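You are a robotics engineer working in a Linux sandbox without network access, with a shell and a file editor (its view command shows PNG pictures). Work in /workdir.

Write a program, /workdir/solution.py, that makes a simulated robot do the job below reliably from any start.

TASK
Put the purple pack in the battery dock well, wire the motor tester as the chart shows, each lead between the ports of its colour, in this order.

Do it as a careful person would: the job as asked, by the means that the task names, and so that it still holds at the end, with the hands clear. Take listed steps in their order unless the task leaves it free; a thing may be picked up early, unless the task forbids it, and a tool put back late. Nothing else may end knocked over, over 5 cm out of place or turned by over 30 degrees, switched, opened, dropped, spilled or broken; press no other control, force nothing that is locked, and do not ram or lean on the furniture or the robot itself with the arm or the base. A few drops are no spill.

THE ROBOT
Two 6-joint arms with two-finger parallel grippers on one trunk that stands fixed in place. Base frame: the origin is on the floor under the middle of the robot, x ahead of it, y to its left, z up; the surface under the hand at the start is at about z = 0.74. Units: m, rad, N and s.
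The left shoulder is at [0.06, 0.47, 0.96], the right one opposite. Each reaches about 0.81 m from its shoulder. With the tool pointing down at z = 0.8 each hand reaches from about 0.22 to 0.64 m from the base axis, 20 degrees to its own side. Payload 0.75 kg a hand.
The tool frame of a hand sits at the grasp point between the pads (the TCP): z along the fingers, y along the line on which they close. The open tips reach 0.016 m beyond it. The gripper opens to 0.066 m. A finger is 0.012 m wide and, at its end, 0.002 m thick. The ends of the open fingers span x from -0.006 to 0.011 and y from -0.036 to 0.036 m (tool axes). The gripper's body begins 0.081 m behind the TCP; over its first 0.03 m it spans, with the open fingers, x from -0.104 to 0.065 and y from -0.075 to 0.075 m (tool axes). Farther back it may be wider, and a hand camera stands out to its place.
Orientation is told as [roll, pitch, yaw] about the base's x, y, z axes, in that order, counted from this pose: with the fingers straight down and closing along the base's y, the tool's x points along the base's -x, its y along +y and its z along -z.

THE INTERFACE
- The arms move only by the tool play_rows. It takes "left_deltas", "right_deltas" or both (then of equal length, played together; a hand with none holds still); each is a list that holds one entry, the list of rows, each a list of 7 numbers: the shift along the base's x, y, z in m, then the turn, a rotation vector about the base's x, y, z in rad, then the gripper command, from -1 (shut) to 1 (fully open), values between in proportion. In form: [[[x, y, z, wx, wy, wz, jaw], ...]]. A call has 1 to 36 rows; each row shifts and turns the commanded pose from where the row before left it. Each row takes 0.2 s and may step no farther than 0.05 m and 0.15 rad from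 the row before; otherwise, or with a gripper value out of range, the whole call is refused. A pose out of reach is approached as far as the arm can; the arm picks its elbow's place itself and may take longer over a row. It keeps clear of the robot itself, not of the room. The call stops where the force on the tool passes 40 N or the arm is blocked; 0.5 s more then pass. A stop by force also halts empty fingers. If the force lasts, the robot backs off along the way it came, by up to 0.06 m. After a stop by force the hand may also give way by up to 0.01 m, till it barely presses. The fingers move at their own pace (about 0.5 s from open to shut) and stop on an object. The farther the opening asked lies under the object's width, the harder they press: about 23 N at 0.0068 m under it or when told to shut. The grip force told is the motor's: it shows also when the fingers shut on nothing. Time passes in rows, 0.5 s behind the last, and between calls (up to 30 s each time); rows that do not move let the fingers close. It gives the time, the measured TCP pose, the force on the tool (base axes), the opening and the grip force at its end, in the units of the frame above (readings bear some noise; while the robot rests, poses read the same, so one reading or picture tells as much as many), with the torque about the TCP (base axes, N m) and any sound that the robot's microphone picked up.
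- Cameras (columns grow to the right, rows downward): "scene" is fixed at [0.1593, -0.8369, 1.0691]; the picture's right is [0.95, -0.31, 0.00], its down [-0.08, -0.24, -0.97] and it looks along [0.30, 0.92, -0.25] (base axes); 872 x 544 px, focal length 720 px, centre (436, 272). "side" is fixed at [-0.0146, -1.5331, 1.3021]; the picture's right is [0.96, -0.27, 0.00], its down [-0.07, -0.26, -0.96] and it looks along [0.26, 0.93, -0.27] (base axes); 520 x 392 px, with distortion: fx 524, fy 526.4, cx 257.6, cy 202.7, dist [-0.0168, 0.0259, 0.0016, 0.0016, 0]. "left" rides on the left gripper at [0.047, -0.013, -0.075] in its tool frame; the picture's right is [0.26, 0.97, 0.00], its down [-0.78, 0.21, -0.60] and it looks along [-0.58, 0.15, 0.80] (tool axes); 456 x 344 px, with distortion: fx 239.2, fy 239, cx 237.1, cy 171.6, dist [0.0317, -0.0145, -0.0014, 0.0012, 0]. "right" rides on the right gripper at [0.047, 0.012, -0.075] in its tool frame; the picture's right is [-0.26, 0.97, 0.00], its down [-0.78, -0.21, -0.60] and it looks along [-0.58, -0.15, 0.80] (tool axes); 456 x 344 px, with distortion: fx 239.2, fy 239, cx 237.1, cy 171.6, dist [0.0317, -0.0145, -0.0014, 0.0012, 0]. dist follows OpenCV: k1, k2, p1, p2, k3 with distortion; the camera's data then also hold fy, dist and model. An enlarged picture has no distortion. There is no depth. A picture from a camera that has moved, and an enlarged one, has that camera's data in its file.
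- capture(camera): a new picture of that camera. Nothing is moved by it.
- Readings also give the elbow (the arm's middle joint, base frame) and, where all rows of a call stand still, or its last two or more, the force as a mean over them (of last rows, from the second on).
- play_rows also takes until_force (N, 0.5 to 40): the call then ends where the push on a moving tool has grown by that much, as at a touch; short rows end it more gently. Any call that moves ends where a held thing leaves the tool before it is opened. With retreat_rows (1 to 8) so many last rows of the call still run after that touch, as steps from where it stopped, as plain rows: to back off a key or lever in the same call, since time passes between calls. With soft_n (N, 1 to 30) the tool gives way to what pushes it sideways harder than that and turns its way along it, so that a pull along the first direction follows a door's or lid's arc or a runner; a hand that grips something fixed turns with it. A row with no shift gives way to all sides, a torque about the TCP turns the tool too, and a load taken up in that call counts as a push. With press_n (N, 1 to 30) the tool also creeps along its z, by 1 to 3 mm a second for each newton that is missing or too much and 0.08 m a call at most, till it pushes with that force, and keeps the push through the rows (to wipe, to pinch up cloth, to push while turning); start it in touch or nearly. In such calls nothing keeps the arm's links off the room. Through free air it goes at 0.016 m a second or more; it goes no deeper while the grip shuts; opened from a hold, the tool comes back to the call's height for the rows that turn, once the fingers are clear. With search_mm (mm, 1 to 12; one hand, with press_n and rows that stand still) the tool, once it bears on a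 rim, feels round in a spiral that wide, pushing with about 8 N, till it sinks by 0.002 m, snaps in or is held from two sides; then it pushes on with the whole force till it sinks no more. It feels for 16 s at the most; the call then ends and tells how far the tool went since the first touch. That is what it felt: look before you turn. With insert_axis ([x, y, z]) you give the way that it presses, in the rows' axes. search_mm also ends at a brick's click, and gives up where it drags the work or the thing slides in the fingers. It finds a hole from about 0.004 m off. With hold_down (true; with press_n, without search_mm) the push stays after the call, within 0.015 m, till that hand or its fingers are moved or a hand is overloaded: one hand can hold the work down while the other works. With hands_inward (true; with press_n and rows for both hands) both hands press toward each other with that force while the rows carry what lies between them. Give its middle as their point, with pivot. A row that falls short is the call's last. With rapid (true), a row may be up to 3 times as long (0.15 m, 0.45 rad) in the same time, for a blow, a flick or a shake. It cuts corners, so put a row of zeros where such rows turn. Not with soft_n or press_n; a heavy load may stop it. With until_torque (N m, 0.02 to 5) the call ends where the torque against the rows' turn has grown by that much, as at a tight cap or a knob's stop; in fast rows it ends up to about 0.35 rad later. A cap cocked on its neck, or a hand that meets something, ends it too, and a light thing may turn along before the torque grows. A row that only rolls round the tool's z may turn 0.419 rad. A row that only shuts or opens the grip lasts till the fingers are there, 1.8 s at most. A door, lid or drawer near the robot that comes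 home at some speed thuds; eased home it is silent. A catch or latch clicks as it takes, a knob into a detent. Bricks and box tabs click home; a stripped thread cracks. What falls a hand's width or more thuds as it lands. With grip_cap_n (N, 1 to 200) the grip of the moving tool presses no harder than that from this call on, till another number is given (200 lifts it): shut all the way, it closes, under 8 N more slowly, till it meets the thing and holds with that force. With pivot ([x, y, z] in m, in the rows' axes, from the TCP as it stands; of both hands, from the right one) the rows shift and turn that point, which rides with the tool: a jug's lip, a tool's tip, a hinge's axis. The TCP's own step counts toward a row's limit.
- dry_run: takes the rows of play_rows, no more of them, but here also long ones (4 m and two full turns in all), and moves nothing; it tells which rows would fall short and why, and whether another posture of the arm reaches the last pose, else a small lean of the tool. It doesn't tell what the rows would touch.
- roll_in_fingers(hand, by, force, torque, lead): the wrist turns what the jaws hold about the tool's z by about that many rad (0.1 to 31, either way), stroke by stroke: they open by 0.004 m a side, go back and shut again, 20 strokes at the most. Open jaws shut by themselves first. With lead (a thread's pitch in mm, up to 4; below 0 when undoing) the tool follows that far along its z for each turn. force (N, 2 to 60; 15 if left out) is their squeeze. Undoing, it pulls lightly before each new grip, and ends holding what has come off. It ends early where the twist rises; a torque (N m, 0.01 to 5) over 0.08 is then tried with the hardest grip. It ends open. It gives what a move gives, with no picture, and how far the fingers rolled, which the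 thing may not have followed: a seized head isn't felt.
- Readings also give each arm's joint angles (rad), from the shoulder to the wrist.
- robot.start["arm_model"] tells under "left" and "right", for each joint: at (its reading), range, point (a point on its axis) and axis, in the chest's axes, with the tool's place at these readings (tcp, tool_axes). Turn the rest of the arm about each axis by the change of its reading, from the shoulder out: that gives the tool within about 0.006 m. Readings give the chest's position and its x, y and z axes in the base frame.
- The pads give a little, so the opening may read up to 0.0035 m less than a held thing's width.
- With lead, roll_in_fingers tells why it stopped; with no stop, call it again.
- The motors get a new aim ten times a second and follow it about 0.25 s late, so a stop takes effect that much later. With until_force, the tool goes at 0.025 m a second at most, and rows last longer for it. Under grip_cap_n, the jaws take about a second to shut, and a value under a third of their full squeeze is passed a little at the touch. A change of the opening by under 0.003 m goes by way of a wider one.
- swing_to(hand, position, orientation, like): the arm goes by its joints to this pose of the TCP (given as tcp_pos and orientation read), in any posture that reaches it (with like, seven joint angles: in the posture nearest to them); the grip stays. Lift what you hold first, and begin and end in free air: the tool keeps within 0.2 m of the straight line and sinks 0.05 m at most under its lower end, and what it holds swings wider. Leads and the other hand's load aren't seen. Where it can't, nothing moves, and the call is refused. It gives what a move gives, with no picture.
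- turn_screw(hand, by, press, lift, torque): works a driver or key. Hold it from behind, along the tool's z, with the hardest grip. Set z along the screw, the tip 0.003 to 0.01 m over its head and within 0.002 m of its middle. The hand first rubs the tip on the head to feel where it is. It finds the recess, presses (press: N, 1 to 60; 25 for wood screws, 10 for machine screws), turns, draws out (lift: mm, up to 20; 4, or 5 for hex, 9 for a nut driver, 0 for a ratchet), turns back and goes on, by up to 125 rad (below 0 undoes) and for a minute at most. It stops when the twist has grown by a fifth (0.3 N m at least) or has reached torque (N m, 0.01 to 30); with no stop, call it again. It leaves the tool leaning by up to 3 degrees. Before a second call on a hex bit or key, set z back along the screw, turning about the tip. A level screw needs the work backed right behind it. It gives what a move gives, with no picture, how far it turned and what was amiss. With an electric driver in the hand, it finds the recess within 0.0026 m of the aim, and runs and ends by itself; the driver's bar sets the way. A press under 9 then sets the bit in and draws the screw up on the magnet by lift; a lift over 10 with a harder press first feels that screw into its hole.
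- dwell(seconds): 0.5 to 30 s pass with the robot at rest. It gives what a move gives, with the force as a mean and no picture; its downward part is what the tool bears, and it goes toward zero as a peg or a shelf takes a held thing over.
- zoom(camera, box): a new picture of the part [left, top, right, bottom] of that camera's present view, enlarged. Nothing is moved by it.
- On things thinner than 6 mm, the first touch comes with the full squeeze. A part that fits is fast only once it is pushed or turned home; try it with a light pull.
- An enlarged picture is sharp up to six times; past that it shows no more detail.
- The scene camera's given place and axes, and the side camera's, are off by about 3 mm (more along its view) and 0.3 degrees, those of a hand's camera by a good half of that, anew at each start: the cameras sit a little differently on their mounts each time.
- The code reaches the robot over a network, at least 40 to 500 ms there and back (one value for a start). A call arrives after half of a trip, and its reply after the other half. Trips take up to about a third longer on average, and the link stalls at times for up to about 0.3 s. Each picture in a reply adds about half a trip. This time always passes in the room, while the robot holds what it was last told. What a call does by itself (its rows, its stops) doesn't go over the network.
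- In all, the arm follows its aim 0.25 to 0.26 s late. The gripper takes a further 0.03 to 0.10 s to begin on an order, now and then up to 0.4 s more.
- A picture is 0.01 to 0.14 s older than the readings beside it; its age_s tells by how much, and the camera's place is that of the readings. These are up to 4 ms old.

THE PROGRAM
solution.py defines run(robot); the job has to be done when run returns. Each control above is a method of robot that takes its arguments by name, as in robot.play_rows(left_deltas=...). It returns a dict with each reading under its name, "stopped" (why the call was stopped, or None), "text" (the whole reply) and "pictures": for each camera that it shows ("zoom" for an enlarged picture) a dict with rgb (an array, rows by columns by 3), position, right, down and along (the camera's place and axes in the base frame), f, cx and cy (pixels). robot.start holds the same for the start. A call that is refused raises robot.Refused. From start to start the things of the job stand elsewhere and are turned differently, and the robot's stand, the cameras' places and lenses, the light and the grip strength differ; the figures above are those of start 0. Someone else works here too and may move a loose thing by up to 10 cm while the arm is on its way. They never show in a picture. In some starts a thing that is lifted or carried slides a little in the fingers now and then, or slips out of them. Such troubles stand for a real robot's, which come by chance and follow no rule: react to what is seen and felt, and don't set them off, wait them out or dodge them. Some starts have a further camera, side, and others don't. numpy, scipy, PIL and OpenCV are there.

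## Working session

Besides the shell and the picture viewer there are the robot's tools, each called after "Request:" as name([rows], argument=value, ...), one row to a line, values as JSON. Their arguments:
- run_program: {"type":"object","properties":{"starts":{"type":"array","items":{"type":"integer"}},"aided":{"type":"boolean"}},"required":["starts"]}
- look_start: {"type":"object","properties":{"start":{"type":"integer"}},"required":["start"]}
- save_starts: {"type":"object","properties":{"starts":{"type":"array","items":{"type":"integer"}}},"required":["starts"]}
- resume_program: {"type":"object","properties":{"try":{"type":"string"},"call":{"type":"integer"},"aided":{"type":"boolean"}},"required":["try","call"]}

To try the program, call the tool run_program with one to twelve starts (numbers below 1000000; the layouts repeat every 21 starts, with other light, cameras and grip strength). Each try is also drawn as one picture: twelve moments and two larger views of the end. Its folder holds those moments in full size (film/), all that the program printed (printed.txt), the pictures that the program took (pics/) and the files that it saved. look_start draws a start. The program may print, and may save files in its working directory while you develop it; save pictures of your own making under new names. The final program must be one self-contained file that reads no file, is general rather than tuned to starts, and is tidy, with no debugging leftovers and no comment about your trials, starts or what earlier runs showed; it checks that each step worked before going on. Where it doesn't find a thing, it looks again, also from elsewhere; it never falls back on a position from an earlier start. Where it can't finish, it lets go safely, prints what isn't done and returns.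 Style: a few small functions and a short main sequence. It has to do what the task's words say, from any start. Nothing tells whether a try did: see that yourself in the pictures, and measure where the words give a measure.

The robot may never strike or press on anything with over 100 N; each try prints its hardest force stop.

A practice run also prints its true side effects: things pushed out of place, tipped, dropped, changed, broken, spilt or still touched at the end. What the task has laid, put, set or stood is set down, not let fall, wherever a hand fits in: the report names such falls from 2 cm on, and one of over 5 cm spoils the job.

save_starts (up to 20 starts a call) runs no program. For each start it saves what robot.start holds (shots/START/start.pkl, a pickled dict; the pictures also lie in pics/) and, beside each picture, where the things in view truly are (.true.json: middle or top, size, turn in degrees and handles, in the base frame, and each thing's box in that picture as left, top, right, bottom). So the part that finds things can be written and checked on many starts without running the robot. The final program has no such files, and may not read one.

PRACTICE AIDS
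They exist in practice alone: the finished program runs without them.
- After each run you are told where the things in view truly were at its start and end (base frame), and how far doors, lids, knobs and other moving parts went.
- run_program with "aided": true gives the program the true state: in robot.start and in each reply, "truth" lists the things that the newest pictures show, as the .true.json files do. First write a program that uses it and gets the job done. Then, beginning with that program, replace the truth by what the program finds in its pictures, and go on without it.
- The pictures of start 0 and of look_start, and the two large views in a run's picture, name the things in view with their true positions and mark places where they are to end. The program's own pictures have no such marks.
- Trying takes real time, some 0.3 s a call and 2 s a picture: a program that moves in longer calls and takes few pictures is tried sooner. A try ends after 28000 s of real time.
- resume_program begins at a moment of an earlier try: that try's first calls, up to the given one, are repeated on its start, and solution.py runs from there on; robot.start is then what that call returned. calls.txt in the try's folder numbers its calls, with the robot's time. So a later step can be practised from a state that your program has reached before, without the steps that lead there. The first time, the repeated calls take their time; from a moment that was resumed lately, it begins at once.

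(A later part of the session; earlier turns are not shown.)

```bash
cd /workdir/src; cat h_leads.py
```

```text
# ---------------------------------------------------------------- finding a plug

MIDDLE = mm(-120, 170, 0)


def clutter(views, places):
    """How little of the bare mat the views show at these places, from 0 to 1."""
    seen = np.array([view.shows(places) for view in views])
    bare = np.array([sample(greenness(view.rgb), view.pixel(places)) for view in views])
    return 1 - ((bare * seen).sum(0) / (seen.sum(0) + 0.01)).mean()


def rate_plugs(bench, views, colour, wanted):
    """Cost, arm and plug for each loose plug that the views show; the wanted arm is preferred."""
    anchor, beside = bench.anchor(colour), mm(*itertools.product((-17, -13, -9, 9, 13, 17), (-6, 0, 6)))
    for plug in bench.loose_plugs(views, colour, *((MIDDLE, 0.5) if anchor is None else (anchor, 0.22)))[:4]:
        places = plug.p + beside @ [unit(np.cross(plug.axis, UP)), plug.axis]
        misses = sum(np.linalg.norm(plug.p - place) < 0.02 for place in bench.misses)
        cost = 4 * clutter(views, places) + 2 * misses + 12 * ramp(plug.score, 0.45, 0.2)
        for arm in bench.arms if plug.score > 0.22 else []:
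            yield cost + plan_grasp(bench, arm, plug).cost + 3.5 * (arm is not wanted), arm, plug


def look_around(bench, target, looks):
    """Views of the target by the arm that gets there best; a look is distance, heading and lean."""
    arm = min(bench.arms, key=lambda arm: arm.side * (target[1] - arm.errors[13]) + 0.08 * arm.parked)
    spin = len(bench.misses) and bench.rng.uniform(-20, 20)
    return [look_at(bench, arm, target, distance, heading * arm.side + spin, lean) for distance, heading, lean in looks]


def searches(bench, colour):
    """Ever wider sets of views in which a loose plug of the colour may show."""
    anchor = bench.anchor(colour)
    if bench.hint is not None:
        yield look_around(bench, bench.hint, [(0.15, 75, 0), (0.13, -10, 0)])
    elif anchor is None:
        yield bench.overview
    if anchor is not None:
        yield look_around(bench, anchor * [1, 1, 0] - X * 0.05, [(0.26, -15, 0), (0.24, 70, 0), (0.19, 10, 35)])
    for arm in sorted(bench.arms, key=lambda arm: arm.parked):
        survey(bench, arm)
        yield bench.overview


def choose_plug(bench, colour, wanted):
    """The arm and the loose plug that promise the best grasp, and the views that show it."""
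    choices = [(np.inf,)]
    for views in searches(bench, colour):
        choices += [(*choice, views) for choice in rate_plugs(bench, views, colour, wanted)]
        choice = min(choices, key=lambda choice: choice[0])
        if choice[0] < 10:
            break
    if choice[0] == np.inf:
        raise Setback("no plug within reach" if choices[1:] else "no plug in sight")
    return choice[1:]


def follow_plug(bench, views, plug, reach):
    """The plug found anew in close views."""
    found = bench.loose_plugs(views, plug.colour, plug.p, reach)
    plug = max(found, key=lambda other: other.score - 3 * np.linalg.norm(other.p - plug.p), default=None)
    if plug is None or plug.score < 0.28:
        raise Setback("the plug is not where it was")
    bench.hint = plug.p
    return plug


def fit_lying(views, plug, found):
    """The exact pose of a loose plug, from its last pose or the one just found; a flat one may lie on any side."""
    spread = np.r_[mm(1, 1, 1.5), 0.06, 0.06, 0.25 if plug.keyed else 0.01]
    guesses = [Plug(plug.colour, found.p, found.R @ rot_z(k * np.pi / 4)) for k in range(4 if plug.keyed else 1)]
    return max((fit_plug(views, guess, spread) for guess in (plug, *guesses)), key=lambda fit: fit.score)


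# ---------------------------------------------------------------- handling a plug

def close_in(bench, arm, plug, views):
    """Brings the open fingers up to the plug with a look at each stage; gives its exact pose."""
    if views is bench.overview:
        heading = heading_of(needed(plan_grasp(bench, arm, plug), "to grasp from").R)
        views = [look_at(bench, arm, plug.p, 0.1, heading - 65 * np.sign(heading - 25 * arm.side), 0)]
        seen = follow_plug(bench, views, plug, 0.12)
        plug = plug if np.linalg.norm(views[0].pixel(seen.p) - views[0].pixel(plug.p)) < 8 else seen
    arm.opening = opening_for(plug)
    for distance, loyalty in ((0.055, 0), (0.02, 0.5)):
        grasp = needed(plan_grasp(bench, arm, plug, loyalty), "to grasp from")
        travel(bench, arm, grasp.p - grasp.R[:, 2] * distance, grasp.R, least=grasp.p[2] + 0.7 * distance)
        views = [*views[-2:], arm.look(close=distance < 0.03)]
        plug = fit_lying(views, plug, follow_plug(bench, views, plug, 0.025))
    return plug


def take(arm, plug, grasp):
    """Shuts the fingers on the plug from close by, lifts it and measures how it sits in them."""
    arm.move(*[(grasp.p - grasp.R[:, 2] * distance, grasp.R) for distance in mm(13, 6)], speed=0.5)
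    arm.settle(grasp.p - grasp.R[:, 2] * 4 * MM, grasp.R, tolerance=2 * MM, tries=2)
    arm.nudge(grasp.p, grasp.R, push=0)
    arm.settle(grasp.p, grasp.R, tolerance=1.3 * MM, tries=2, push=0)
    if np.linalg.norm(arm.pose()[0] - grasp.p) > 5.5 * MM:
        raise Setback("something keeps the fingers from the plug")
    held = plug.within(*arm.pose(np.zeros(3)))
    arm.grip(0, grip_cap_n=200)
    if not 2 * held.size[0] - 3 * MM < arm.gap < 2 * held.size[1] + 0.2 * MM:
        raise Setback("the fingers have not shut on the plug alone")
    arm.held = held.gripped(arm.gap)
    arm.lift(0.035)
    measure_held(arm)


def grasp_plug(bench, arm, plug, views):
    bench.hint = plug.p
    bench.misses.append(plug.p)
    plug = close_in(bench, arm, plug, views)
    if plug.score < 0.27:
        raise Setback("the plug's outline is unclear")
    take(arm, plug, needed(plan_grasp(bench, arm, plug, 4), "to grasp from"))


def measure_held(arm, play=0.15):
    """Measures the plug's pose in the fingers from a close view; `play` is how far it may have turned in them."""
    if not -3 * MM < arm.gap - arm.held.girth < 0.2 * MM:
        raise Setback("the plug is not squarely between the fingers")
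    view = arm.look(close=True)
    view = view.within(*view.tool)
    view.free = np.ones_like(view.free)
    expected = arm.held.gripped(arm.gap)
    sideways = np.abs(expected.R[1]) > 0.7
    spread = np.r_[np.where(sideways, 1, [2, 2, 3]) * MM, np.where(sideways, play, [0.02, 0.02, 0.04])]
    held = fit_plug([view], expected, spread)
    if held.score < 0.25:
        raise Setback("the plug cannot be made out in the fingers")
    arm.held = held
    if not -7 * MM < (PAD - held.p) @ held.axis < 8 * MM:
        raise Setback("the plug is held too near its end")


def pivot(bench, arm):
    """Lowers the loosely held plug's tail onto a box's edge, which tips it toward the fingers' line."""
    pose = needed(plan_pivot(bench, arm, bench.anchor(arm.held.colour)), "to pivot in")
    edge = pose.p + pose.R @ (EDGE_AFTER + mm(0, 0, 5) - PAD), pose.R
    travel(bench, arm, *edge, at=EDGE_BEFORE, least=0.05)
    arm.look()
    arm.settle(*edge, EDGE_BEFORE - mm(0, 0, 4), tolerance=1.2 * MM)
    arm.grip(0, grip_cap_n=8)
    for share in np.linspace(0.3, 1, 7):
        arm.nudge(*edge, EDGE_BEFORE + (EDGE_AFTER - EDGE_BEFORE) * share, push=2.5 * ramp(share, 0.5, 0.9))
    arm.grip(0, grip_cap_n=200)
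    arm.move(*[(edge[0] + pose.R @ mm(x, 0, -z), pose.R) for x, z in ((8, 1), (20, 40))], at=EDGE_AFTER, speed=0.5)
    turn = rot_y(np.radians(50 - arm.held.slant))
    arm.held = Plug(arm.held.colour, PAD + turn @ (arm.held.p - PAD), turn @ arm.held.R)
    measure_held(arm, 0.25)


def lay_down(bench, arm):
    """Lays the held plug on bare mat: before its partner if that is in, else where both arms reach it."""
    anchor = bench.anchor(arm.held.colour)
    if anchor is None:
        places = [np.r_[np.array([x, arm.side * y]) + arm.errors[12:14], 0] for x in (0.3, 0.33, 0.36, 0.39) for y in (0.02, 0.07)]
    else:
        places = [np.array([min(anchor[0] - 0.125, -0.095), anchor[1] + y, 0]) for y in mm(-50, -25, 0, 25, 50)]
    patch = mm(*itertools.product(range(-24, 25, 8), range(-30, 31, 10), [0]))
    spots = sorted(((6 * clutter(bench.overview, place + patch), place) for place in places), key=lambda spot: spot[0])
    azimuth = arm.side * np.pi / 2 if anchor is None else np.pi
    pose = needed(plan_release(bench, arm, arm.held, spots[:3], azimuth), "to lay the plug down in")
    travel(bench, arm, pose.p + UP * 0.012, pose.R, least=0.07)
    arm.move((pose.p, pose.R), speed=0.3)
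    arm.grip(opening_for(arm.held))
    arm.held, bench.hint = None, pose.p * [1, 1, 0]
    arm.back_off(0.05)


def let_go(bench, arm):
    """After a setback: sets down what the shut fingers hold, opens them and rises."""
    bench.hint = arm.pose()[0] * [1, 1, 0]
    with contextlib.suppress(Setback):
        if arm.held and arm.gap > MM:
            arm.lift(0.025)
            return lay_down(bench, arm)
        if arm.gap > 30 * MM:
            arm.lift(0.02)
            arm.move((BESIDE_DOCK + UP * arm.pose()[0][2], arm.pose()[1]), speed=0.5)
    arm.held = None
    with contextlib.suppress(Setback):
        if arm.gap > MM:
            arm.touch_down()
    with contextlib.suppress(Setback):
        arm.grip(min(arm.gap + 0.018, FULL_OPENING), grip_cap_n=200)
        arm.lift(0.04)


# ---------------------------------------------------------------- plugging in

def trail_lead(bench, arm, port):
    """Lifts the lead clear of the others and lands its far plug aside of the hand's way to the port.

    That is on the mat, or on the tester's top where the lead is too short to reach the mat.
    """
    if port.p[0] > 0.04:
        landing, side, lean = mm(-32, 128, 34), -1, 30
    else:
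        landing, side, lean = np.array([-0.165, port.p[1] - 0.075 * arm.side, 0]), -arm.side, 0
    landing = landing + (bench.failures > 2) * bench.rng.uniform(-1, 1, 3) * mm(15, 20, 0)
    hang, R = landing + mm(-10, -48 * side, 205 - 0.7 * lean), tool(80 * side, lean)
    travel(bench, arm, hang + UP * 0.02, R, least=hang[2] + 0.02)
    inward = unit((port.p - landing) * [1, 1, 0])
    arm.move((hang, R), (landing + inward * 0.075 + UP * 0.115, tool(50 * side, 20 + lean / 2)), speed=0.5)
    bench.hint = np.r_[port.p[:2], landing[2]] - inward * 0.125


def find_hole(arm, port, stance):
    """Dips the pin into the port, and after a miss at the places around it; tells whether it went in."""
    tip, R = arm.held.tip, stance @ arm.held.R.T
    for shift in mm((0, 0), (1.6, 0), (-1.6, 0), (0, 1.6), (0, -1.6), (3.2, 0), (-3.2, 0)):
        p = port.p + rot_z(np.radians(heading_of(R))) @ np.r_[shift, 0]
        arm.descend(p + UP * 1.5 * MM, R, tip)
        arm.shift(p - UP * 3 * MM, tip)
        for push in (1.5, 4):
            arm.nudge(np.r_[arm.pose(tip)[0][:2], p[2] - 4.5 * MM], arm.pose()[1], tip, push)
            if arm.pose(tip)[0][2] < p[2] - 2.8 * MM:
                return True
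        arm.nudge(*arm.pose(), push=0)
    return False


def press_home(arm, port, stance):
    """Pushes harder step by step till the plug snaps in; tells whether it did."""
    tip, R, force = arm.held.tip, stance @ arm.held.R.T, 2
    for _ in range(24):
        before = arm.pose(tip)[0][2]
        arm.nudge(np.r_[port.p[:2], before - 2.5 * MM], R, tip, force)
        sunk = before - arm.pose(tip)[0][2]
        if "snap" in arm.heard or force > 21:
            break
        force = force + 2.5 if sunk < MM else max(force - 2, 1) if sunk > 3.5 * MM else force
    arm.nudge(np.r_[port.p[:2], arm.pose(tip)[0][2] - MM], R, tip, force)
    arm.nudge(*arm.pose(), push=0)
    return "snap" in arm.heard


def insert(bench, arm, port):
    """Plugs the held plug in and lets go of it; if it does not snap home, it stays in the fingers."""
    stance = needed(plan_insertion(bench, arm, port, arm.held), "to plug in from").R @ arm.held.R
    travel(bench, arm, port.p + UP * 0.022, stance @ arm.held.R.T, at=arm.held.tip, least=0.056)
    arm.look()
    measure_held(arm)
    if needs_pivot(bench, arm, port, 65):
        return
    arm.move((port.p + UP * 11 * MM, stance @ arm.held.R.T), at=arm.held.tip, speed=0.4)
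    measure_held(arm, 0.05)
    arm.heard.discard("snap")
    if find_hole(arm, port, stance) and press_home(arm, port, stance):
        port.filled, girth, arm.held = True, arm.held.girth, None
        arm.grip(girth + 7 * MM)
        arm.back_off(0.045)
    else:
        arm.lift(0.03)
        measure_held(arm, 0.25)


def pull_out(bench, arm, port):
    """Takes a plug out of its port again."""
    port.filled = False
    grasp = plan_insertion(bench, arm, port)
    port.filled = True
    arm.opening = opening_for(port.seat)
    travel(bench, arm, needed(grasp, "to unplug from").p - grasp.R[:, 2] * 0.03, grasp.R, least=0.08)
    arm.look()
    take(arm, port.seat, grasp)
    port.filled = False
    arm.heard.discard("pop")


def is_seated(view, port):
    plug = fit_plug([view], port.seat, np.r_[mm(0.6, 0.6, 3), 0.02, 0.02, 0.03])
    return plug.score > 0.26 and abs(plug.p[2] - port.seat.p[2]) < 2.5 * MM


def is_bare(view, port):
    match = edge_responses(view, np.array(hole(port.colour, *port.p / MM)), [], 3)[0]
    return match.max(1).sum() > 3.5


def inspect(bench):
    """Looks at the plugs that were put in. A pop that no bare hole explains is blamed on those that stay unseen."""
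    unseen, missing = [], len(bench.missing)
    for arm, y in zip(bench.arms, (0.247, 0.046)):
        ports = [port for port in bench.ports if port.filled and abs(port.p[1] - y) < 0.1]
        for heading, lean in ((25, 30), (-40, 25), (0, 35), (50, 15), (-20, 10)):
            if ports:
                look_at(bench, arm, np.mean([port.seat.p for port in ports], 0), 0.1, heading, lean)
                view = arm.look(close=True)
                for port in ports:
                    port.filled = not is_bare(view, port)
                ports = [port for port in ports if port.filled and not is_seated(view, port)]
        unseen += ports
    for port in unseen if bench.popped and len(bench.missing) == missing else []:
        port.filled = False
    for arm in bench.arms:
        arm.heard.clear()
    bench.hint = None


# ---------------------------------------------------------------- wiring

def fetch(bench, arm, colour):
    """Gets a loose plug into the arm's fingers; one that only the other arm reaches is passed over."""
    for _ in range(4):
        taker, plug, views = choose_plug(bench, colour, arm)
        grasp_plug(bench, taker, plug, views)
        if taker is arm:
            return
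        lay_down(bench, taker)
    raise Setback("the plug cannot be passed over")


def needs_pivot(bench, arm, port, limit):
    return arm.held.slant > limit or plan_insertion(bench, arm, port, arm.held).cost == np.inf


def plug_in(bench, arm, port):
    """Brings the held plug into the port."""
    for _ in range(3):
        for limit in (57, 65):
            if needs_pivot(bench, arm, port, limit):
                pivot(bench, arm)
        if not 33 < arm.held.slant < 65:
            raise Setback("the plug sits askew in the fingers")
        if bench.anchor(port.colour) is None:
            trail_lead(bench, arm, port)
        else:
            bench.hint = None
        insert(bench, arm, port)
        if port.filled:
            return
    raise Setback("the plug does not snap in")


def wire_next(bench):
    """Puts the next missing plug in. If a lead's second plug keeps escaping, the lead is started over."""
    if bench.popped:
        inspect(bench)
    port = bench.missing[0]
    ports = bench.leads[port.colour]
    if port.colour not in bench.workers:
        bench.workers[port.colour] = min(bench.arms, key=lambda arm: sum(plan_insertion(bench, arm, p).cost for p in ports))
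    arm = bench.workers[port.colour]
    if bench.failures % 4 == 3 and ports[0].filled:
        port = ports[0]
        pull_out(bench, arm, port)
    else:
        if port.name == "pack":
            check_docked(bench, arm)
        fetch(bench, arm, port.colour)
    plug_in(bench, arm, port)


# ---------------------------------------------------------------- the main sequence

def persist(bench, step, *arguments):
    """Repeats the step till it ends without a setback; tells whether it did."""
    bench.misses = []
    for bench.failures in range(10):
        try:
            step(bench, *arguments)
            return True
        except Setback as setback:
            print(f"Setback in {step.__name__}: {setback}")
            for arm in bench.arms:
                if arm.opening == 0:
                    let_go(bench, arm)
    return False


def start_up(robot):
    origin, _ = find_bench(robot.start["pictures"]["scene"])
    return Bench([Arm(robot, name, origin) for name in ("left", "right")])


def wire_all(bench):
    for _ in range(2 * len(bench.ports)):
        if not bench.missing or not persist(bench, wire_next):
            return
        if not bench.missing:
            persist(bench, inspect)


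def run(robot):
    bench = start_up(robot)
    if persist(bench, dock_pack) and persist(bench, survey, bench.arms[0]):
        wire_all(bench)
    for arm in bench.arms:
        persist(bench, park, arm)
    if bench.pack is None:
        print("Not done: the pack is not in its dock.")
    for port in bench.missing:
        print(f"Not done: the {port.colour} lead is not in the {port.name}.")
```

```bash
cd /workdir/src; cat b_bench.py
```

```text
# ---------------------------------------------------------------- the bench

PAINT = dict(mat=(100, 135, 105), table=(195, 160, 118), tester=(78, 93, 102), motor=(103, 91, 83),
             dock=(224, 195, 162), ring=(165, 152, 140), purple=(150, 58, 165), white=(250, 240, 220),
             orange=(243, 118, 35), yellow=(237, 195, 39), blue=(46, 92, 170), red=(205, 40, 30),
             black=(32, 26, 22), shade=(70, 30, 80))
TOP = 34 * MM
PORT_ROW = dict(white=48, orange=16, yellow=-16, blue=-48)
SUPPLY_ROW = dict(red=18, black=-18)
MAT = mm(-261.9, 92.8, -177.6, 521.9)
WORKTOP = mm(-294, 140, -250, 700)
SOLIDS = mm((-63, 63, 78, 229, 0, 33.5), (-63, 63, 268, 322, 0, 33.5), (-25, 25, 322, 405, 0, 48),
            (-75, 75, 66, 241, 0, 3.5), (-75, 75, 256, 419, 0, 3.5), (-66, 66, -41, 41, 0, 3.5),
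            (-54, 54, -29, 29, 0, 16))


def edge(a, b, left, right, count, ridge=False):
    """Model rows along a level edge (mm): place, direction, colour step from right to left, ridge flag."""
    a, b = mm(*a), mm(*b)
    step = np.log(np.add(PAINT[left], 25.0) / np.add(PAINT[right], 25.0))
    return [[*(a + (b - a) * t), *unit(b - a), *step, ridge] for t in (np.arange(count) + 0.5) / count]


def rectangle(x, y, z, dx, dy, inner, outer, counts, cut=1.5):
    corners = np.array([(x - dx, y - dy, z), (x + dx, y - dy, z), (x + dx, y + dy, z), (x - dx, y + dy, z)])
    rows = []
    for k, (a, b) in enumerate(zip(corners, np.roll(corners, -1, 0))):
        rows += edge(a + cut * unit(b - a), b - cut * unit(b - a), inner, outer, counts[k % 2])
    return rows


def hole(colour, x, y, z):
    """The rim of a port's hole."""
    if colour == "white":
        return rectangle(x, y, z, 2.55, 6.4, "black", "ring", (1, 3), 0.5)
    rows, radius = [], 3.05 if colour in SUPPLY_ROW else 2.05
    for a in np.arange(8) * np.pi / 4:
        rim, tangent = (x, y, z) + radius * rot_z(a)[:, 0], 0.1 * rot_z(a)[:, 1]
        rows += edge(rim - tangent, rim + tangent, "black", "ring", 1)
    return rows


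def bench_model():
    """The mat with its grid, the coloured labels with their ports, the display and the dock."""
    rows = rectangle(-84.55, 172.15, 0, 177.35, 349.75, "mat", "table", (24, 48))
    for x in np.arange(-227.27, 80, 50):
        rows += edge((x, -155, 0), (x, 500, 0), "white", "mat", 80, ridge=True)
    for y in np.arange(-147.95, 510, 50):
        rows += edge((-240, y, 0), (70, y, 0), "white", "mat", 40, ridge=True)
    for colour, x in PORT_ROW.items():
        for box, label, port in (("tester", 187.1, 212), ("motor", 307.2, 282)):
            rows += rectangle(x, label, 34, 7.6, 13.1, colour, box, (4, 6)) + hole(colour, x, port, 34)
    for colour, x in SUPPLY_ROW.items():
        rows += rectangle(x, 118.05, 34, 6.5, 14.05, colour, "tester", (4, 6)) + hole(colour, x, 92, 34)
    rows += rectangle(-46, 126.1, 34, 9.9, 38, "black", "tester", (4, 14))
    rows += rectangle(0, 0, 3.4, 66, 40, "dock", "mat", (20, 12), 3)
    return np.array(rows)


BENCH = bench_model()


def hidden(points, eye, solids):
    """Which points lie behind one of the boxes, seen from the eye."""
    sight = eye - points
    sight[np.abs(sight) < 1e-9] = 1e-9
    blocked = np.zeros(len(points), bool)
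    for box in solids:
        t = np.stack([(box[0::2] - points) / sight, (box[1::2] - points) / sight])
        enter, leave = t.min(0).max(1), t.max(0).min(1)
        blocked |= (leave > np.maximum(enter, 1e-4)) & (enter < 1)
    return blocked


# ---------------------------------------------------------------- locating a camera

class View:
    """A picture with its camera's pose p, R (columns: right, down, along)."""

    def __init__(self, picture):
        self.rgb, self.f = picture["rgb"], picture["f"]
        self.centre = np.array([picture["cx"], picture["cy"]]) - 0.5
        self.p = np.array(picture["position"], float)
        self.R = Rotation.from_matrix(np.array([picture[k] for k in ("right", "down", "along")]).T).as_matrix()
        self.smooth = cv2.GaussianBlur(self.rgb.astype(np.float32), (0, 0), 0.8)
        self.log = np.log(self.smooth + 25)
        self.free = np.ones(self.rgb.shape[:2], np.float32)

    def within(self, p, R):
        """The same view, told in the frame that has the pose p, R."""
        other = copy.copy(self)
        other.p, other.R = R.T @ (self.p - p), R.T @ self.R
        return other

    def pixel(self, points):
        q = (points - self.p) @ self.R
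        return self.centre + self.f * q[..., :2] / np.maximum(q[..., 2:], 1e-4)

    def ray(self, pixels):
        return np.insert((pixels - self.centre) / self.f, 2, 1, -1) @ self.R.T

    def shows(self, points):
        return sample(self.free, self.pixel(points), cv2.BORDER_CONSTANT) > 0.99

    def gradient(self, points, normals):
        """How many pixels each point moves along its normal in the picture, per metre of shift."""
        depth = (points - self.p) @ self.R[:, 2:]
        off_centre = (normals * (self.pixel(points) - self.centre)).sum(1)
        return np.c_[normals * self.f, -off_centre] / depth @ self.R.T


def sample(image, pixels, border=cv2.BORDER_REPLICATE):
    flat = np.clip(pixels.reshape(-1, 2), -9, 9999).astype(np.float32)
    grid = np.resize(flat, (len(flat) // 512 + 1, 512, 2))
    values = cv2.remap(image, grid, None, cv2.INTER_LINEAR, borderMode=border)
    return values.reshape(-1, *image.shape[2:])[:len(flat)].reshape(*pixels.shape[:-1], *image.shape[2:])


def across(image, pixels, normals, reach):
    """A function that gives the colour profiles along the normals, shifted by up to four pixels."""
    line = pixels[:, None] + normals[:, None] * np.arange(-reach - 4, reach + 5)[:, None]
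    tangent = normals[:, None, ::-1] * [-1, 1]
    profile = sum(sample(image, line + side * tangent) for side in (-1.5, 0, 1.5)) / 3
    return lambda shift: profile[:, 4 + shift:profile.shape[1] - 4 + shift]


def edge_responses(view, model, solids, reach):
    """For each visible model point: the match along its normal, its raw strength and the pose Jacobian."""
    model = model[view.shows(model[:, :3])]
    model = model[~hidden(model[:, :3], view.p, solids)]
    points, direction, step, is_ridge = model[:, :3], model[:, 3:6], model[:, None, 6:9], model[:, 9:] > 0
    pixels = view.pixel(points)
    normals = unit(view.pixel(points + direction * 1e-4) - pixels)[:, ::-1] * [-1, 1]
    scale = (normals * (view.pixel(points + np.cross(UP, direction) * 1e-4) - pixels)).sum(1) * 10
    normals *= np.sign(scale)[:, None]
    at = across(view.log, pixels, normals, reach)
    along = ((at(1) - at(-1)) * unit(step)).sum(2)
    alike = np.clip((unit(at(2) - at(-2)) * unit(step)).sum(2), 0, 1)
    edges = np.tanh(2.5 * along / np.linalg.norm(step, axis=2)) * alike**4
    width = np.clip(np.round(np.abs(scale) / 2 - 0.2), 0, 2).astype(int)[:, None, None]
    a, b = np.choose(width, [at(2), at(3), at(4)]), np.choose(width, [at(-2), at(-3), at(-4)])
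    crest = (at(0) - (a + b) / 2)[..., 0]
    on_mat = np.minimum(a[..., 1] - a[..., 0], b[..., 1] - b[..., 0]) > 0
    ridges = np.tanh(12 * (crest - 0.35 * np.abs(a - b)[..., 0])) * on_mat
    g = view.gradient(points, normals)
    match = np.clip(np.where(is_ridge, ridges, edges), 0, 1)
    return match, np.where(is_ridge, crest, along), -np.c_[g, np.cross(points - view.p, g)], is_ridge


def nearest_peaks(match, raw):
    """The offset in pixels of the best nearby peak of each profile, and its weight."""
    reach = match.shape[1] // 2
    offsets, rows = np.arange(-reach, reach + 1), np.arange(len(match))
    peaks = match * (raw >= np.roll(raw, 1, 1)) * (raw >= np.roll(raw, -1, 1)) * (np.abs(offsets) < reach)
    j = np.clip((peaks / (1 + (offsets / reach)**2)).argmax(1), 1, 2 * reach - 1)
    a, b, c = raw[rows, j - 1], raw[rows, j], raw[rows, j + 1]
    return offsets[j] + np.clip(0.5 * (a - c) / np.minimum(a - 2 * b + c, -1e-6), -0.5, 0.5), peaks[rows, j]


def robust_step(J, offsets, weights, error, information, reach):
    """The pose step that fits the edge offsets, outliers aside: step, final weights and information."""
    step = np.zeros(J.shape[1])
    for scale in (reach / 2, reach / 4, 0.6):
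        w = weights / (1 + ((offsets - J @ step) / scale)**2)**2
        H = (J.T * w) @ J + information
        step = np.linalg.solve(H, J.T @ (w * offsets) - information @ error)
    return step, w, H


def polish_camera(view, model, solids, prior, information):
    for reach in (6, 4, 3, 3):
        match, raw, J, _ = edge_responses(view, model, solids, reach)
        error = difference((view.p, view.R), prior)
        step, w, H = robust_step(J, *nearest_peaks(match, raw), error, information, reach)
        view.p, view.R = view.p + step[:3], rot(step[3:]) @ view.R
    return w.sum() - error @ information @ error / 2, view.p, view.R, np.linalg.inv(H)


def locate(view, model, solids, covariance, tries=4):
    """Searches the camera pose at which the model's edges fit: score, p, R and covariance."""
    view, rng = copy.copy(view), np.random.default_rng(0)
    prior, spread = (view.p, view.R), np.linalg.cholesky(covariance)
    J = edge_responses(view, model, solids, 1)[2]
    if len(J) < 20:
        return 0, *prior, covariance
    reach = int(np.clip(3 * np.median(np.linalg.norm(J @ spread, axis=1)), 6, 90))
    match, _, J, is_ridge = edge_responses(view, model, solids, reach)
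    some = rng.permutation(len(J))[:500]
    match, J = (match * (2 - is_ridge))[some].astype(np.float32), J[some] @ spread

    def score(guesses, blur):
        soft = cv2.GaussianBlur(match, (2 * int(3 * blur) + 1, 1), blur)
        soft = np.pad(soft - soft.mean(1)[:, None], ((0, 0), (1, 1)))
        j = np.clip(np.rint(guesses @ J.T).astype(int) + reach + 1, 0, 2 * reach + 2)
        return soft[np.arange(len(J)), j].sum(-1) * blur - (guesses**2).sum(-1) / 2

    guesses, blur = rng.normal(size=(4000, 6)) * 1.2, max(reach / 14, 1)
    guesses = guesses[np.argsort(-score(guesses, blur))[:24]]
    for k in range(6):
        guesses, scores = climb(guesses, lambda g: score(g, max(blur * 0.8**(k + 1), 1)), 0.35 * 0.7**k, rng)
    fits, tried = [], []
    for guess in guesses[np.argsort(-scores)]:
        if len(tried) < tries and all(np.abs(J @ (guess - other)).mean() > 3 for other in tried):
            tried.append(guess)
            view.p, view.R = prior[0] + (spread @ guess)[:3], rot((spread @ guess)[3:]) @ prior[1]
            fits.append(polish_camera(view, model, solids, prior, np.linalg.inv(covariance)))
    return max(fits, key=lambda fit: fit[0])


def climb(guesses, score, step, rng, count=60):
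    """Moves each guess to the best of its random neighbours."""
    near = guesses[:, None] + rng.normal(size=(len(guesses), count, guesses.shape[1])) * step
    near[:, 0] = guesses
    scores = score(near)
    return near[np.arange(len(near)), scores.argmax(1)], scores.max(1)


def greenness(rgb):
    r, g, b = np.log(rgb.astype(np.float32) + 10).transpose(2, 0, 1)
    return np.clip((g - np.maximum(r, b - 0.05) - 0.02) / 0.08, 0, 1)


def find_bench(picture):
    """The bench frame's origin in the base frame, from a picture that shows the mat, and the fit's score."""
    view, cell = View(picture), 4 * MM
    floor = np.stack(np.meshgrid(np.arange(0, 0.9, cell), np.arange(-0.7, 0.9, cell), TABLE, indexing="ij"), -1)[:, :, 0]
    green = (sample(greenness(view.rgb), view.pixel(floor)) - 0.15) * view.shows(floor)
    size = np.round((MAT[1::2] - MAT[0::2]) / cell).astype(int)
    cover = cv2.boxFilter(green, -1, (size[1], size[0]), normalize=False, borderType=cv2.BORDER_CONSTANT)
    origin = floor.reshape(-1, 3)[cover.argmax()] - np.r_[(MAT[1::2] + MAT[0::2]) / 2, 0]
    spread = np.diag([0.015, 0.02, 0.004, 0.006, 0.006, 0.006])
    score, eye, _, _ = locate(view.within(origin, np.eye(3)), BENCH, SOLIDS, spread**2, 6)
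    return view.p - eye, score
```

```bash
cd /workdir/src; cat c_plug.py
```

```text
# ---------------------------------------------------------------- seeing plugs

HUES = dict(orange=-45, yellow=-83, blue=128, red=-4, purple=53)
FRONT, REAR, TAIL = 14 * MM, -10 * MM, -19 * MM


def rings(power, *sections):
    """The vertices of a convex part, from its sections (z, half thickness, half width) in mm."""
    a = np.arange(24) * np.pi / 12
    x, y = (np.sign(c) * np.abs(c)**power for c in (np.cos(a), np.sin(a)))
    return np.concatenate([np.c_[x * s[1], y * s[-1], np.full(24, s[0])] for s in sections]) * MM


RELIEF = rings(1, (-10, 3.75), (-19, 2.35))
ROUND = rings(1, (14, 5.3), (13.4, 5.9), (-9.1, 5.9), (-10, 5))
FLAT = rings(0.27, (14, 4.4, 7.6), (13.6, 4.8, 8), (-9.1, 4.8, 8), (-10, 3.9, 7.1))
JACK = ROUND, RELIEF, rings(1, (14, 1.75), (25.9, 1.75), (27.9, 0.7))
BARREL = ROUND, RELIEF, rings(1, (14, 2.75), (21.8, 2.75), (23, 1.5))
USB = FLAT, RELIEF, rings(0.15, (14, 2.25, 6), (21.5, 2.25, 6), (23, 1, 5))
SHAPES = dict(white=USB, orange=JACK, yellow=JACK, blue=JACK, red=BARREL, black=BARREL)


@dataclass
class Plug:
    """A plug's pose: p lies on its axis in the body, z points to the pin, y along the body's width."""
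    colour: str
    p: np.ndarray
    R: np.ndarray
    score: float = 0

    @property
    def axis(self):
        return self.R[:, 2]

    @property
    def keyed(self):
        return SHAPES[self.colour] is USB

    @property
    def size(self):
        """The body's half thickness and half width, and how far the pin's tip is from p."""
        body, _, pin = SHAPES[self.colour]
        return body[:, 0].max(), body[:, 1].max(), pin[:, 2].max()

    @property
    def tip(self):
        return self.p + self.axis * self.size[2]

    def within(self, p, R):
        return Plug(self.colour, R.T @ (self.p - p), R.T @ self.R, self.score)

    @property
    def slant(self):
        """For a plug told in a tool's frame: the degrees between its axis and the fingers."""
        return np.degrees(np.arctan2(self.axis[0], self.axis[2]))

    @property
    def girth(self):
        """For a plug told in a tool's frame: its width between the pads."""
        return 2 * self.size[int(abs(self.R[1, 1]) > 0.7)]

    def gripped(self, girth):
        """For a plug told in a tool's frame: its pose once the pads have shut to this width on it."""
        on_edge = girth < 2 * self.size[1] - 4 * MM
        return Plug(self.colour, self.p * [1, 0, 1], rot_y(np.radians(self.slant)) @ rot_z(on_edge * np.pi / 2))


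def tints(view):
    """Saturation, hue and brightness of each pixel, with the mat as the white balance."""
    log = np.log(view.rgb.astype(np.float32) + 10)
    mat = log[(greenness(view.rgb) > 0.7) & (view.free > 0)]
    log -= np.median(mat, 0) if len(mat) > 500 else np.log([132, 164, 130])
    chroma = (log[..., 0] - log[..., 1] - 0.26) + 1j * (log[..., 2] - log[..., 1] - 0.14)
    return np.abs(chroma), np.angle(chroma, deg=True), log.mean(2)


def likeness(view, colour):
    saturation, hue, light = tints(view)
    if colour == "white":
        return ramp(saturation, 0.2, 0.1) * ramp(light, -0.5, 0.5)
    if colour == "black":
        return ramp(saturation, 0.45, 0.3) * ramp(light, -0.35, -0.95)
    least = 0.3 if colour in ("orange", "blue") else 0.2
    return ramp(saturation, least, least + 0.2) * ramp(np.abs(hue - HUES[colour]), 24, 14)


def corners(box):
    return np.array(list(itertools.product(box[0:2], box[2:4], box[4:6])))


def colour_map(view, colour, lookalikes):
    """Two layers: how like the colour each pixel is, and whether the pixel counts."""
    rays = view.ray(np.dstack(np.indices(view.free.shape)[::-1]))
    below = view.p[:2] - rays[..., :2] * view.p[2] / np.minimum(rays[..., 2:], -1e-3)
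    counts = view.free * ((below > WORKTOP[0::2]) & (below < WORKTOP[1::2])).all(2)
    for points in lookalikes:
        if ((points - view.p) @ view.R[:, 2]).min() > 0.01:
            cv2.fillConvexPoly(counts, cv2.convexHull(np.int32(view.pixel(points))), 0)
    like = np.float32(likeness(view, colour) * counts)
    if colour == "black":
        highlight = np.ones((int(5 * MM * view.f / view.p[2]) | 1,) * 2)
        like = cv2.morphologyEx(like, cv2.MORPH_CLOSE, highlight)
    return np.dstack([like * counts, counts]).astype(np.float32)


def template(colour):
    """Groups of points (along, sideways): the body and the tail, then four that lie outside the plug."""
    wide = SHAPES[colour] is USB
    side = 10.5 if wide else 8.5
    groups = [itertools.product((-8, -3, 2, 7, 12), (-3.8, 0, 3.8)), [(z, 0) for z in (-13, -16, -20, -24)],
              [(z, side) for z in (-7, -1, 5, 11)], [(z, -side) for z in (-7, -1, 5, 11)],
              [(-15, -6.5), (-15, 6.5), (-22, -5.5), (-22, 5.5)], [(26 if wide else 17.5, y) for y in (-4.5, -3, 3, 4.5)]]
    groups = [list(group) for group in groups]
    return np.concatenate(groups) * MM, np.repeat(np.eye(6), [len(group) for group in groups], 0)


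def direction(azimuth, dip):
    return np.stack([np.cos(azimuth) * np.cos(dip), np.sin(azimuth) * np.cos(dip), -np.sin(dip)], -1)


def ground(points, solids):
    """The height of what lies under each point."""
    x, y = points[..., :1], points[..., 1:2]
    inside = (x > solids[:, 0]) & (x < solids[:, 1]) & (y > solids[:, 2]) & (y < solids[:, 3])
    return (inside * solids[:, 5]).max(-1)


def template_score(guesses, colour, views, maps, solids):
    """Rates guesses (x, y, z, azimuth, dip) by their colours in the views that show them, and by how they rest."""
    points, groups = template(colour)
    flat = guesses.reshape(-1, 5)
    p, axis = flat[:, :3], direction(flat[:, 3], flat[:, 4])
    total, seen = np.zeros(len(p)), np.full(len(p), 0.2 * np.sqrt(len(views)))
    for view, layers in zip(views, maps):
        i = np.flatnonzero(view.shows(p))
        side = unit(np.cross(axis[i], p[i] - view.p))
        places = p[i, None] + axis[i, None] * points[:, :1] + side[:, None] * points[:, 1:]
        values = sample(layers, view.pixel(places), cv2.BORDER_CONSTANT)
        sums, counts = values[..., 0] @ groups, values[..., 1] @ groups
        mean = (sums + 0.1) / (counts + 0.3)
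        fit = 0.75 * mean[:, 0] + 0.25 * mean[:, 1] - 0.35 * mean[:, 2:].max(1) - 0.65 * mean[:, 2:].mean(1)
        weight = (counts[:, 0] / groups[:, 0].sum())**3 * ~hidden(p[i], view.p, solids)
        total[i] += (fit - 0.25) * weight
        seen[i] += weight
    ends = p[:, None] + axis[:, None] * [[REAR], [FRONT], [22 * MM]]
    air = (ends[..., 2] - ground(ends, solids) - mm(5, 5, 1)).min(1)
    total -= 0.08 * ramp(air, 0, 0.03) + ramp(air, -0.001, -0.008) + 0.06 * np.abs(flat[:, 4])
    return (total / seen).reshape(guesses.shape[:-1])


def blobs(view, layers, count=7):
    """Rays to the patches that are as thick as a plug's body."""
    radius = 4 * MM * view.f / view.p[2]
    core, halo = (cv2.GaussianBlur(layers[..., 0], (0, 0), radius * k) for k in (0.7, 2.5))
    strength = core - 0.8 * halo
    peaks = np.argwhere((strength > 0.1) & (strength == cv2.dilate(strength, np.ones((int(4 * radius) | 1,) * 2))))
    return view.ray(peaks[np.argsort(-strength[tuple(peaks.T)])[:count], ::-1].astype(float))


def find_plugs(views, colour, solids, lookalikes, region):
    """The plugs of this colour that the views show within the region (least and greatest x and y)."""
    maps, rng = [colour_map(view, colour, lookalikes) for view in views], np.random.default_rng(0)
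    poses = np.array(list(itertools.product(mm(5.5, 13, 21, 30, 40), np.arange(20) * np.pi / 10, (0, 0.4, 0.8, 1.2))))
    seeds = []

    def score(guesses):
        return template_score(guesses, colour, views, maps, solids)

    for view, layers in zip(views, maps):
        for ray in blobs(view, layers):
            p = view.p + ray * (poses[:, :1] - view.p[2]) / min(ray[2], -1e-3)
            guesses = np.c_[p, poses[:, 1:]][((p[:, :2] > region[0::2]) & (p[:, :2] < region[1::2])).all(1)]
            if len(guesses):
                seeds += list(guesses[np.argsort(-score(guesses))[:3]])
    if not seeds:
        return []
    guesses = np.array(seeds)
    for k in range(8):
        guesses, scores = climb(guesses, score, np.array([0.003, 0.003, 0.003, 0.2, 0.15]) * 0.78**k, rng)
        guesses, scores = guesses[np.argsort(-scores)], np.sort(scores)[::-1]
        rivals = np.tril(np.linalg.norm(guesses[:, None, :3] - guesses[:, :3], axis=2) < 0.02, -1).sum(1)
        keep = np.flatnonzero(rivals < (6 if k < 7 else 1))[:36]
        guesses, scores = guesses[keep], scores[keep]
    return [Plug(colour, guess[:3], frame(direction(*guess[3:]), rot_z(guess[3])[:, 1]), value)
            for guess, value in zip(guesses, scores) if value > 0.12]


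def outline(view, plug, spacing=1.2 * MM):
    """Points on the plug's silhouette, their outward normals in the picture, and their weights."""
    parts = [plug.p + vertices @ plug.R.T for vertices in SHAPES[plug.colour]]
    hulls = [part[cv2.convexHull(np.float32(view.pixel(part)), returnPoints=False)[:, 0]] for part in parts]
    polygons = [view.pixel(hull) for hull in hulls]
    sides = [np.roll(polygon, -1, 0) - polygon for polygon in polygons]
    normals = [unit(side)[:, ::-1] * [1, -1] for side in sides]
    pitch, found = spacing * view.f / np.linalg.norm(plug.p - view.p), []
    for k, hull in enumerate(hulls):
        run = np.r_[0, np.cumsum(np.linalg.norm(sides[k], axis=1))]
        where = np.interp(np.arange(pitch / 2, run[-1], pitch), run, np.arange(len(run)))
        i = where.astype(int) % len(hull)
        points = hull[i] + (np.roll(hull, -1, 0) - hull)[i] * (where % 1)[:, None]
        keep = np.ones(len(points), bool)
        for other in {0, 1, 2} - {k}:
            outside = ((view.pixel(points)[:, None] - polygons[other]) * normals[other]).sum(2).max(1)
            keep &= outside > pitch / 4
        found.append(np.c_[points, normals[k][i], np.full(len(i), 0.5 if k == 2 else 1)][keep])
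    found = np.concatenate(found)
    return found[:, :3], found[:, 3:5], found[:, 5]


def contrast(view, pixels, normals, reach):
    """How clear a colour step there is along each normal, and its raw strength."""
    at = across(view.smooth, pixels, normals, reach)
    step, level = at(1) - at(-1), (at(1) + at(-1)) / 2 + 25
    relative = step / level
    clear = np.linalg.norm(relative - 0.6 * relative.mean(2, keepdims=True), axis=2)
    return np.tanh(clear / 0.1), np.linalg.norm(step - 0.6 * step.mean(2, keepdims=True), axis=2)


def polish_plug(plug, views, prior, spread):
    """Fits the silhouette to the edges; `spread` is the prior's, in the plug's own axes."""
    axes = np.kron(np.eye(2), prior.R)
    information = axes @ np.diag(1 / np.square(spread)) @ axes.T
    for reach in (6, 4, 3, 3):
        rows, possible = [], 0
        for view in views:
            points, normals, weights = outline(view, plug)
            offsets, clear = nearest_peaks(*contrast(view, view.pixel(points), normals, reach))
            g, weights = view.gradient(points, normals), weights * view.shows(points)
            rows.append(np.c_[g, np.cross(points - plug.p, g), offsets, clear * weights])
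            possible += weights.sum()
        rows, error = np.concatenate(rows), difference((plug.p, plug.R), (prior.p, prior.R))
        step, w, _ = robust_step(rows[:, :6], rows[:, 6], rows[:, 7], error, information, reach)
        plug = Plug(plug.colour, plug.p + step[:3], rot(step[3:]) @ plug.R)
    plug.score = (w.sum() - error @ information @ error / 2) / (possible + 10)
    return plug


def edge_field(view):
    """How clearly each pixel lies on an edge, as a vector at twice the angle of the edge's normal."""
    steps = [cv2.Sobel(view.log, cv2.CV_32F, *order, ksize=1) for order in ((1, 0), (0, 1))]
    dx, dy = (step - 0.6 * step.mean(2, keepdims=True) for step in steps)
    energy = (dx * dx + dy * dy).sum(2) + 0.06**2
    return np.dstack([(dx * dx - dy * dy).sum(2), 2 * (dx * dy).sum(2)]) * (view.free / energy)[..., None]


def fit_plug(views, expected, spread):
    """The best outline fit near the expected pose; `spread` is its uncertainty in the plug's own axes."""
    rng, fields = np.random.default_rng(0), [edge_field(view) for view in views]
    outlines = [outline(view, expected) for view in views]

    def poses(guesses):
        steps = guesses.reshape(-1, 6) * spread
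        return expected.p + steps[:, :3] @ expected.R.T, expected.R @ rot(steps[:, 3:])

    def score(guesses, blur):
        (p, R), total = poses(guesses), 0
        for view, edges, (points, normals, weights) in zip(views, fields, outlines):
            places = p[:, None] + (points - expected.p) @ expected.R @ R.transpose(0, 2, 1)
            soft = cv2.GaussianBlur(edges, (0, 0), max(blur * view.f / np.linalg.norm(expected.p - view.p), 0.5))
            wanted = np.c_[normals[:, 0]**2 - normals[:, 1]**2, 2 * normals[:, 0] * normals[:, 1]]
            total += np.maximum((sample(soft, view.pixel(places)) * wanted).sum(2), 0) @ weights
        return total.reshape(guesses.shape[:-1]) - (guesses**2).sum(-1) / 4

    guesses = rng.normal(size=(4000, 6))
    guesses = guesses[np.argsort(-score(guesses, 0.4 * MM))[:30]]
    for k in range(7):
        guesses, scores = climb(guesses, lambda g: score(g, 0.35 * MM * 0.8**k), 0.3 * 0.72**k, rng)
    starts = [Plug(expected.colour, p, R) for p, R in zip(*poses(guesses[np.argsort(-scores)[:30 // len(views)]]))]
    return max((polish_plug(start, views, expected, spread) for start in starts), key=lambda fit: fit.score)


# ---------------------------------------------------------------- seeing the pack

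def pack_model():
    """The top of the pack; x points to its PLUS end and z = 0 is its underside."""
    rows = rectangle(0, 0, 25, 10.2, 21.3, "white", "purple", (6, 16))
    for beside in ("mat", "shade"):
        rows += rectangle(0, 0, 25, 48, 23.5, "purple", beside, (20, 10), 3)
    for colour, side in (("red", 1), ("black", -1)):
        rows += rectangle(19.5 * side, 0, 25, 5.5, 14, colour, "purple", (4, 12)) + hole(colour, 35 * side, 0, 25)
    return np.array(rows)


PACK = pack_model()
PACK_PATCHES = dict(purple=((-44, -29, 29, 44), (-19, -9, 9, 19)), white=((-7, 7), (-19, -9, 9, 19)),
                    red=((16, 23), (-12, -4, 4, 12)), black=((-16, -23), (-12, -4, 4, 12)))


def fit_pack(view, pose, spread):
    """Score and pose of the pack, searched near the given pose; `spread` is in the pack's axes."""
    local, lever = view.within(*pose), np.diag(spread)
    lever[:3, 3:] = np.cross(lever[3:, 3:], local.p).T
    score, eye, axes, _ = locate(local, PACK, [], lever @ lever.T)
    R = view.R @ axes.T
    return score, (view.p - R @ eye, R)


def find_pack(view):
    """Score and pose of the pack that lies label up anywhere in the view."""
    rng = np.random.default_rng(0)
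    maps = {colour: cv2.GaussianBlur(likeness(view, colour) * view.free, (0, 0), 1.2) for colour in PACK_PATCHES}
    rays = view.ray(rng.permutation(np.argwhere(maps["purple"] > 0.7))[:200, ::-1].astype(float))
    if len(rays) < 100:
        return 0, None

    def score(guesses):
        total = 0
        for colour, (xs, ys) in PACK_PATCHES.items():
            spots = np.add.outer(mm(*xs), 1j * mm(*ys)).ravel() * np.exp(1j * guesses[..., 2:])
            points = np.stack([spots.real + guesses[..., :1], spots.imag + guesses[..., 1:2], 0 * spots.real + 0.025], -1)
            total += sample(maps[colour], view.pixel(points), cv2.BORDER_CONSTANT).mean(-1)
        return total

    centres = view.p + rays * (0.025 - view.p[2]) / np.minimum(rays[:, 2:], -1e-3)
    guesses = np.array([(*centre[:2], yaw) for centre in centres for yaw in np.arange(24) * np.pi / 12])
    guesses = guesses[np.argsort(-score(guesses))[:30]]
    for k in range(6):
        guesses, scores = climb(guesses, score, np.array([0.004, 0.004, 0.12]) * 0.7**k, rng)
    x, y, yaw = guesses[scores.argmax()]
    return fit_pack(view, (np.array([x, y, 0]), rot_z(yaw)), np.r_[mm(4, 4, 4), 0.06, 0.06, 0.08])
```

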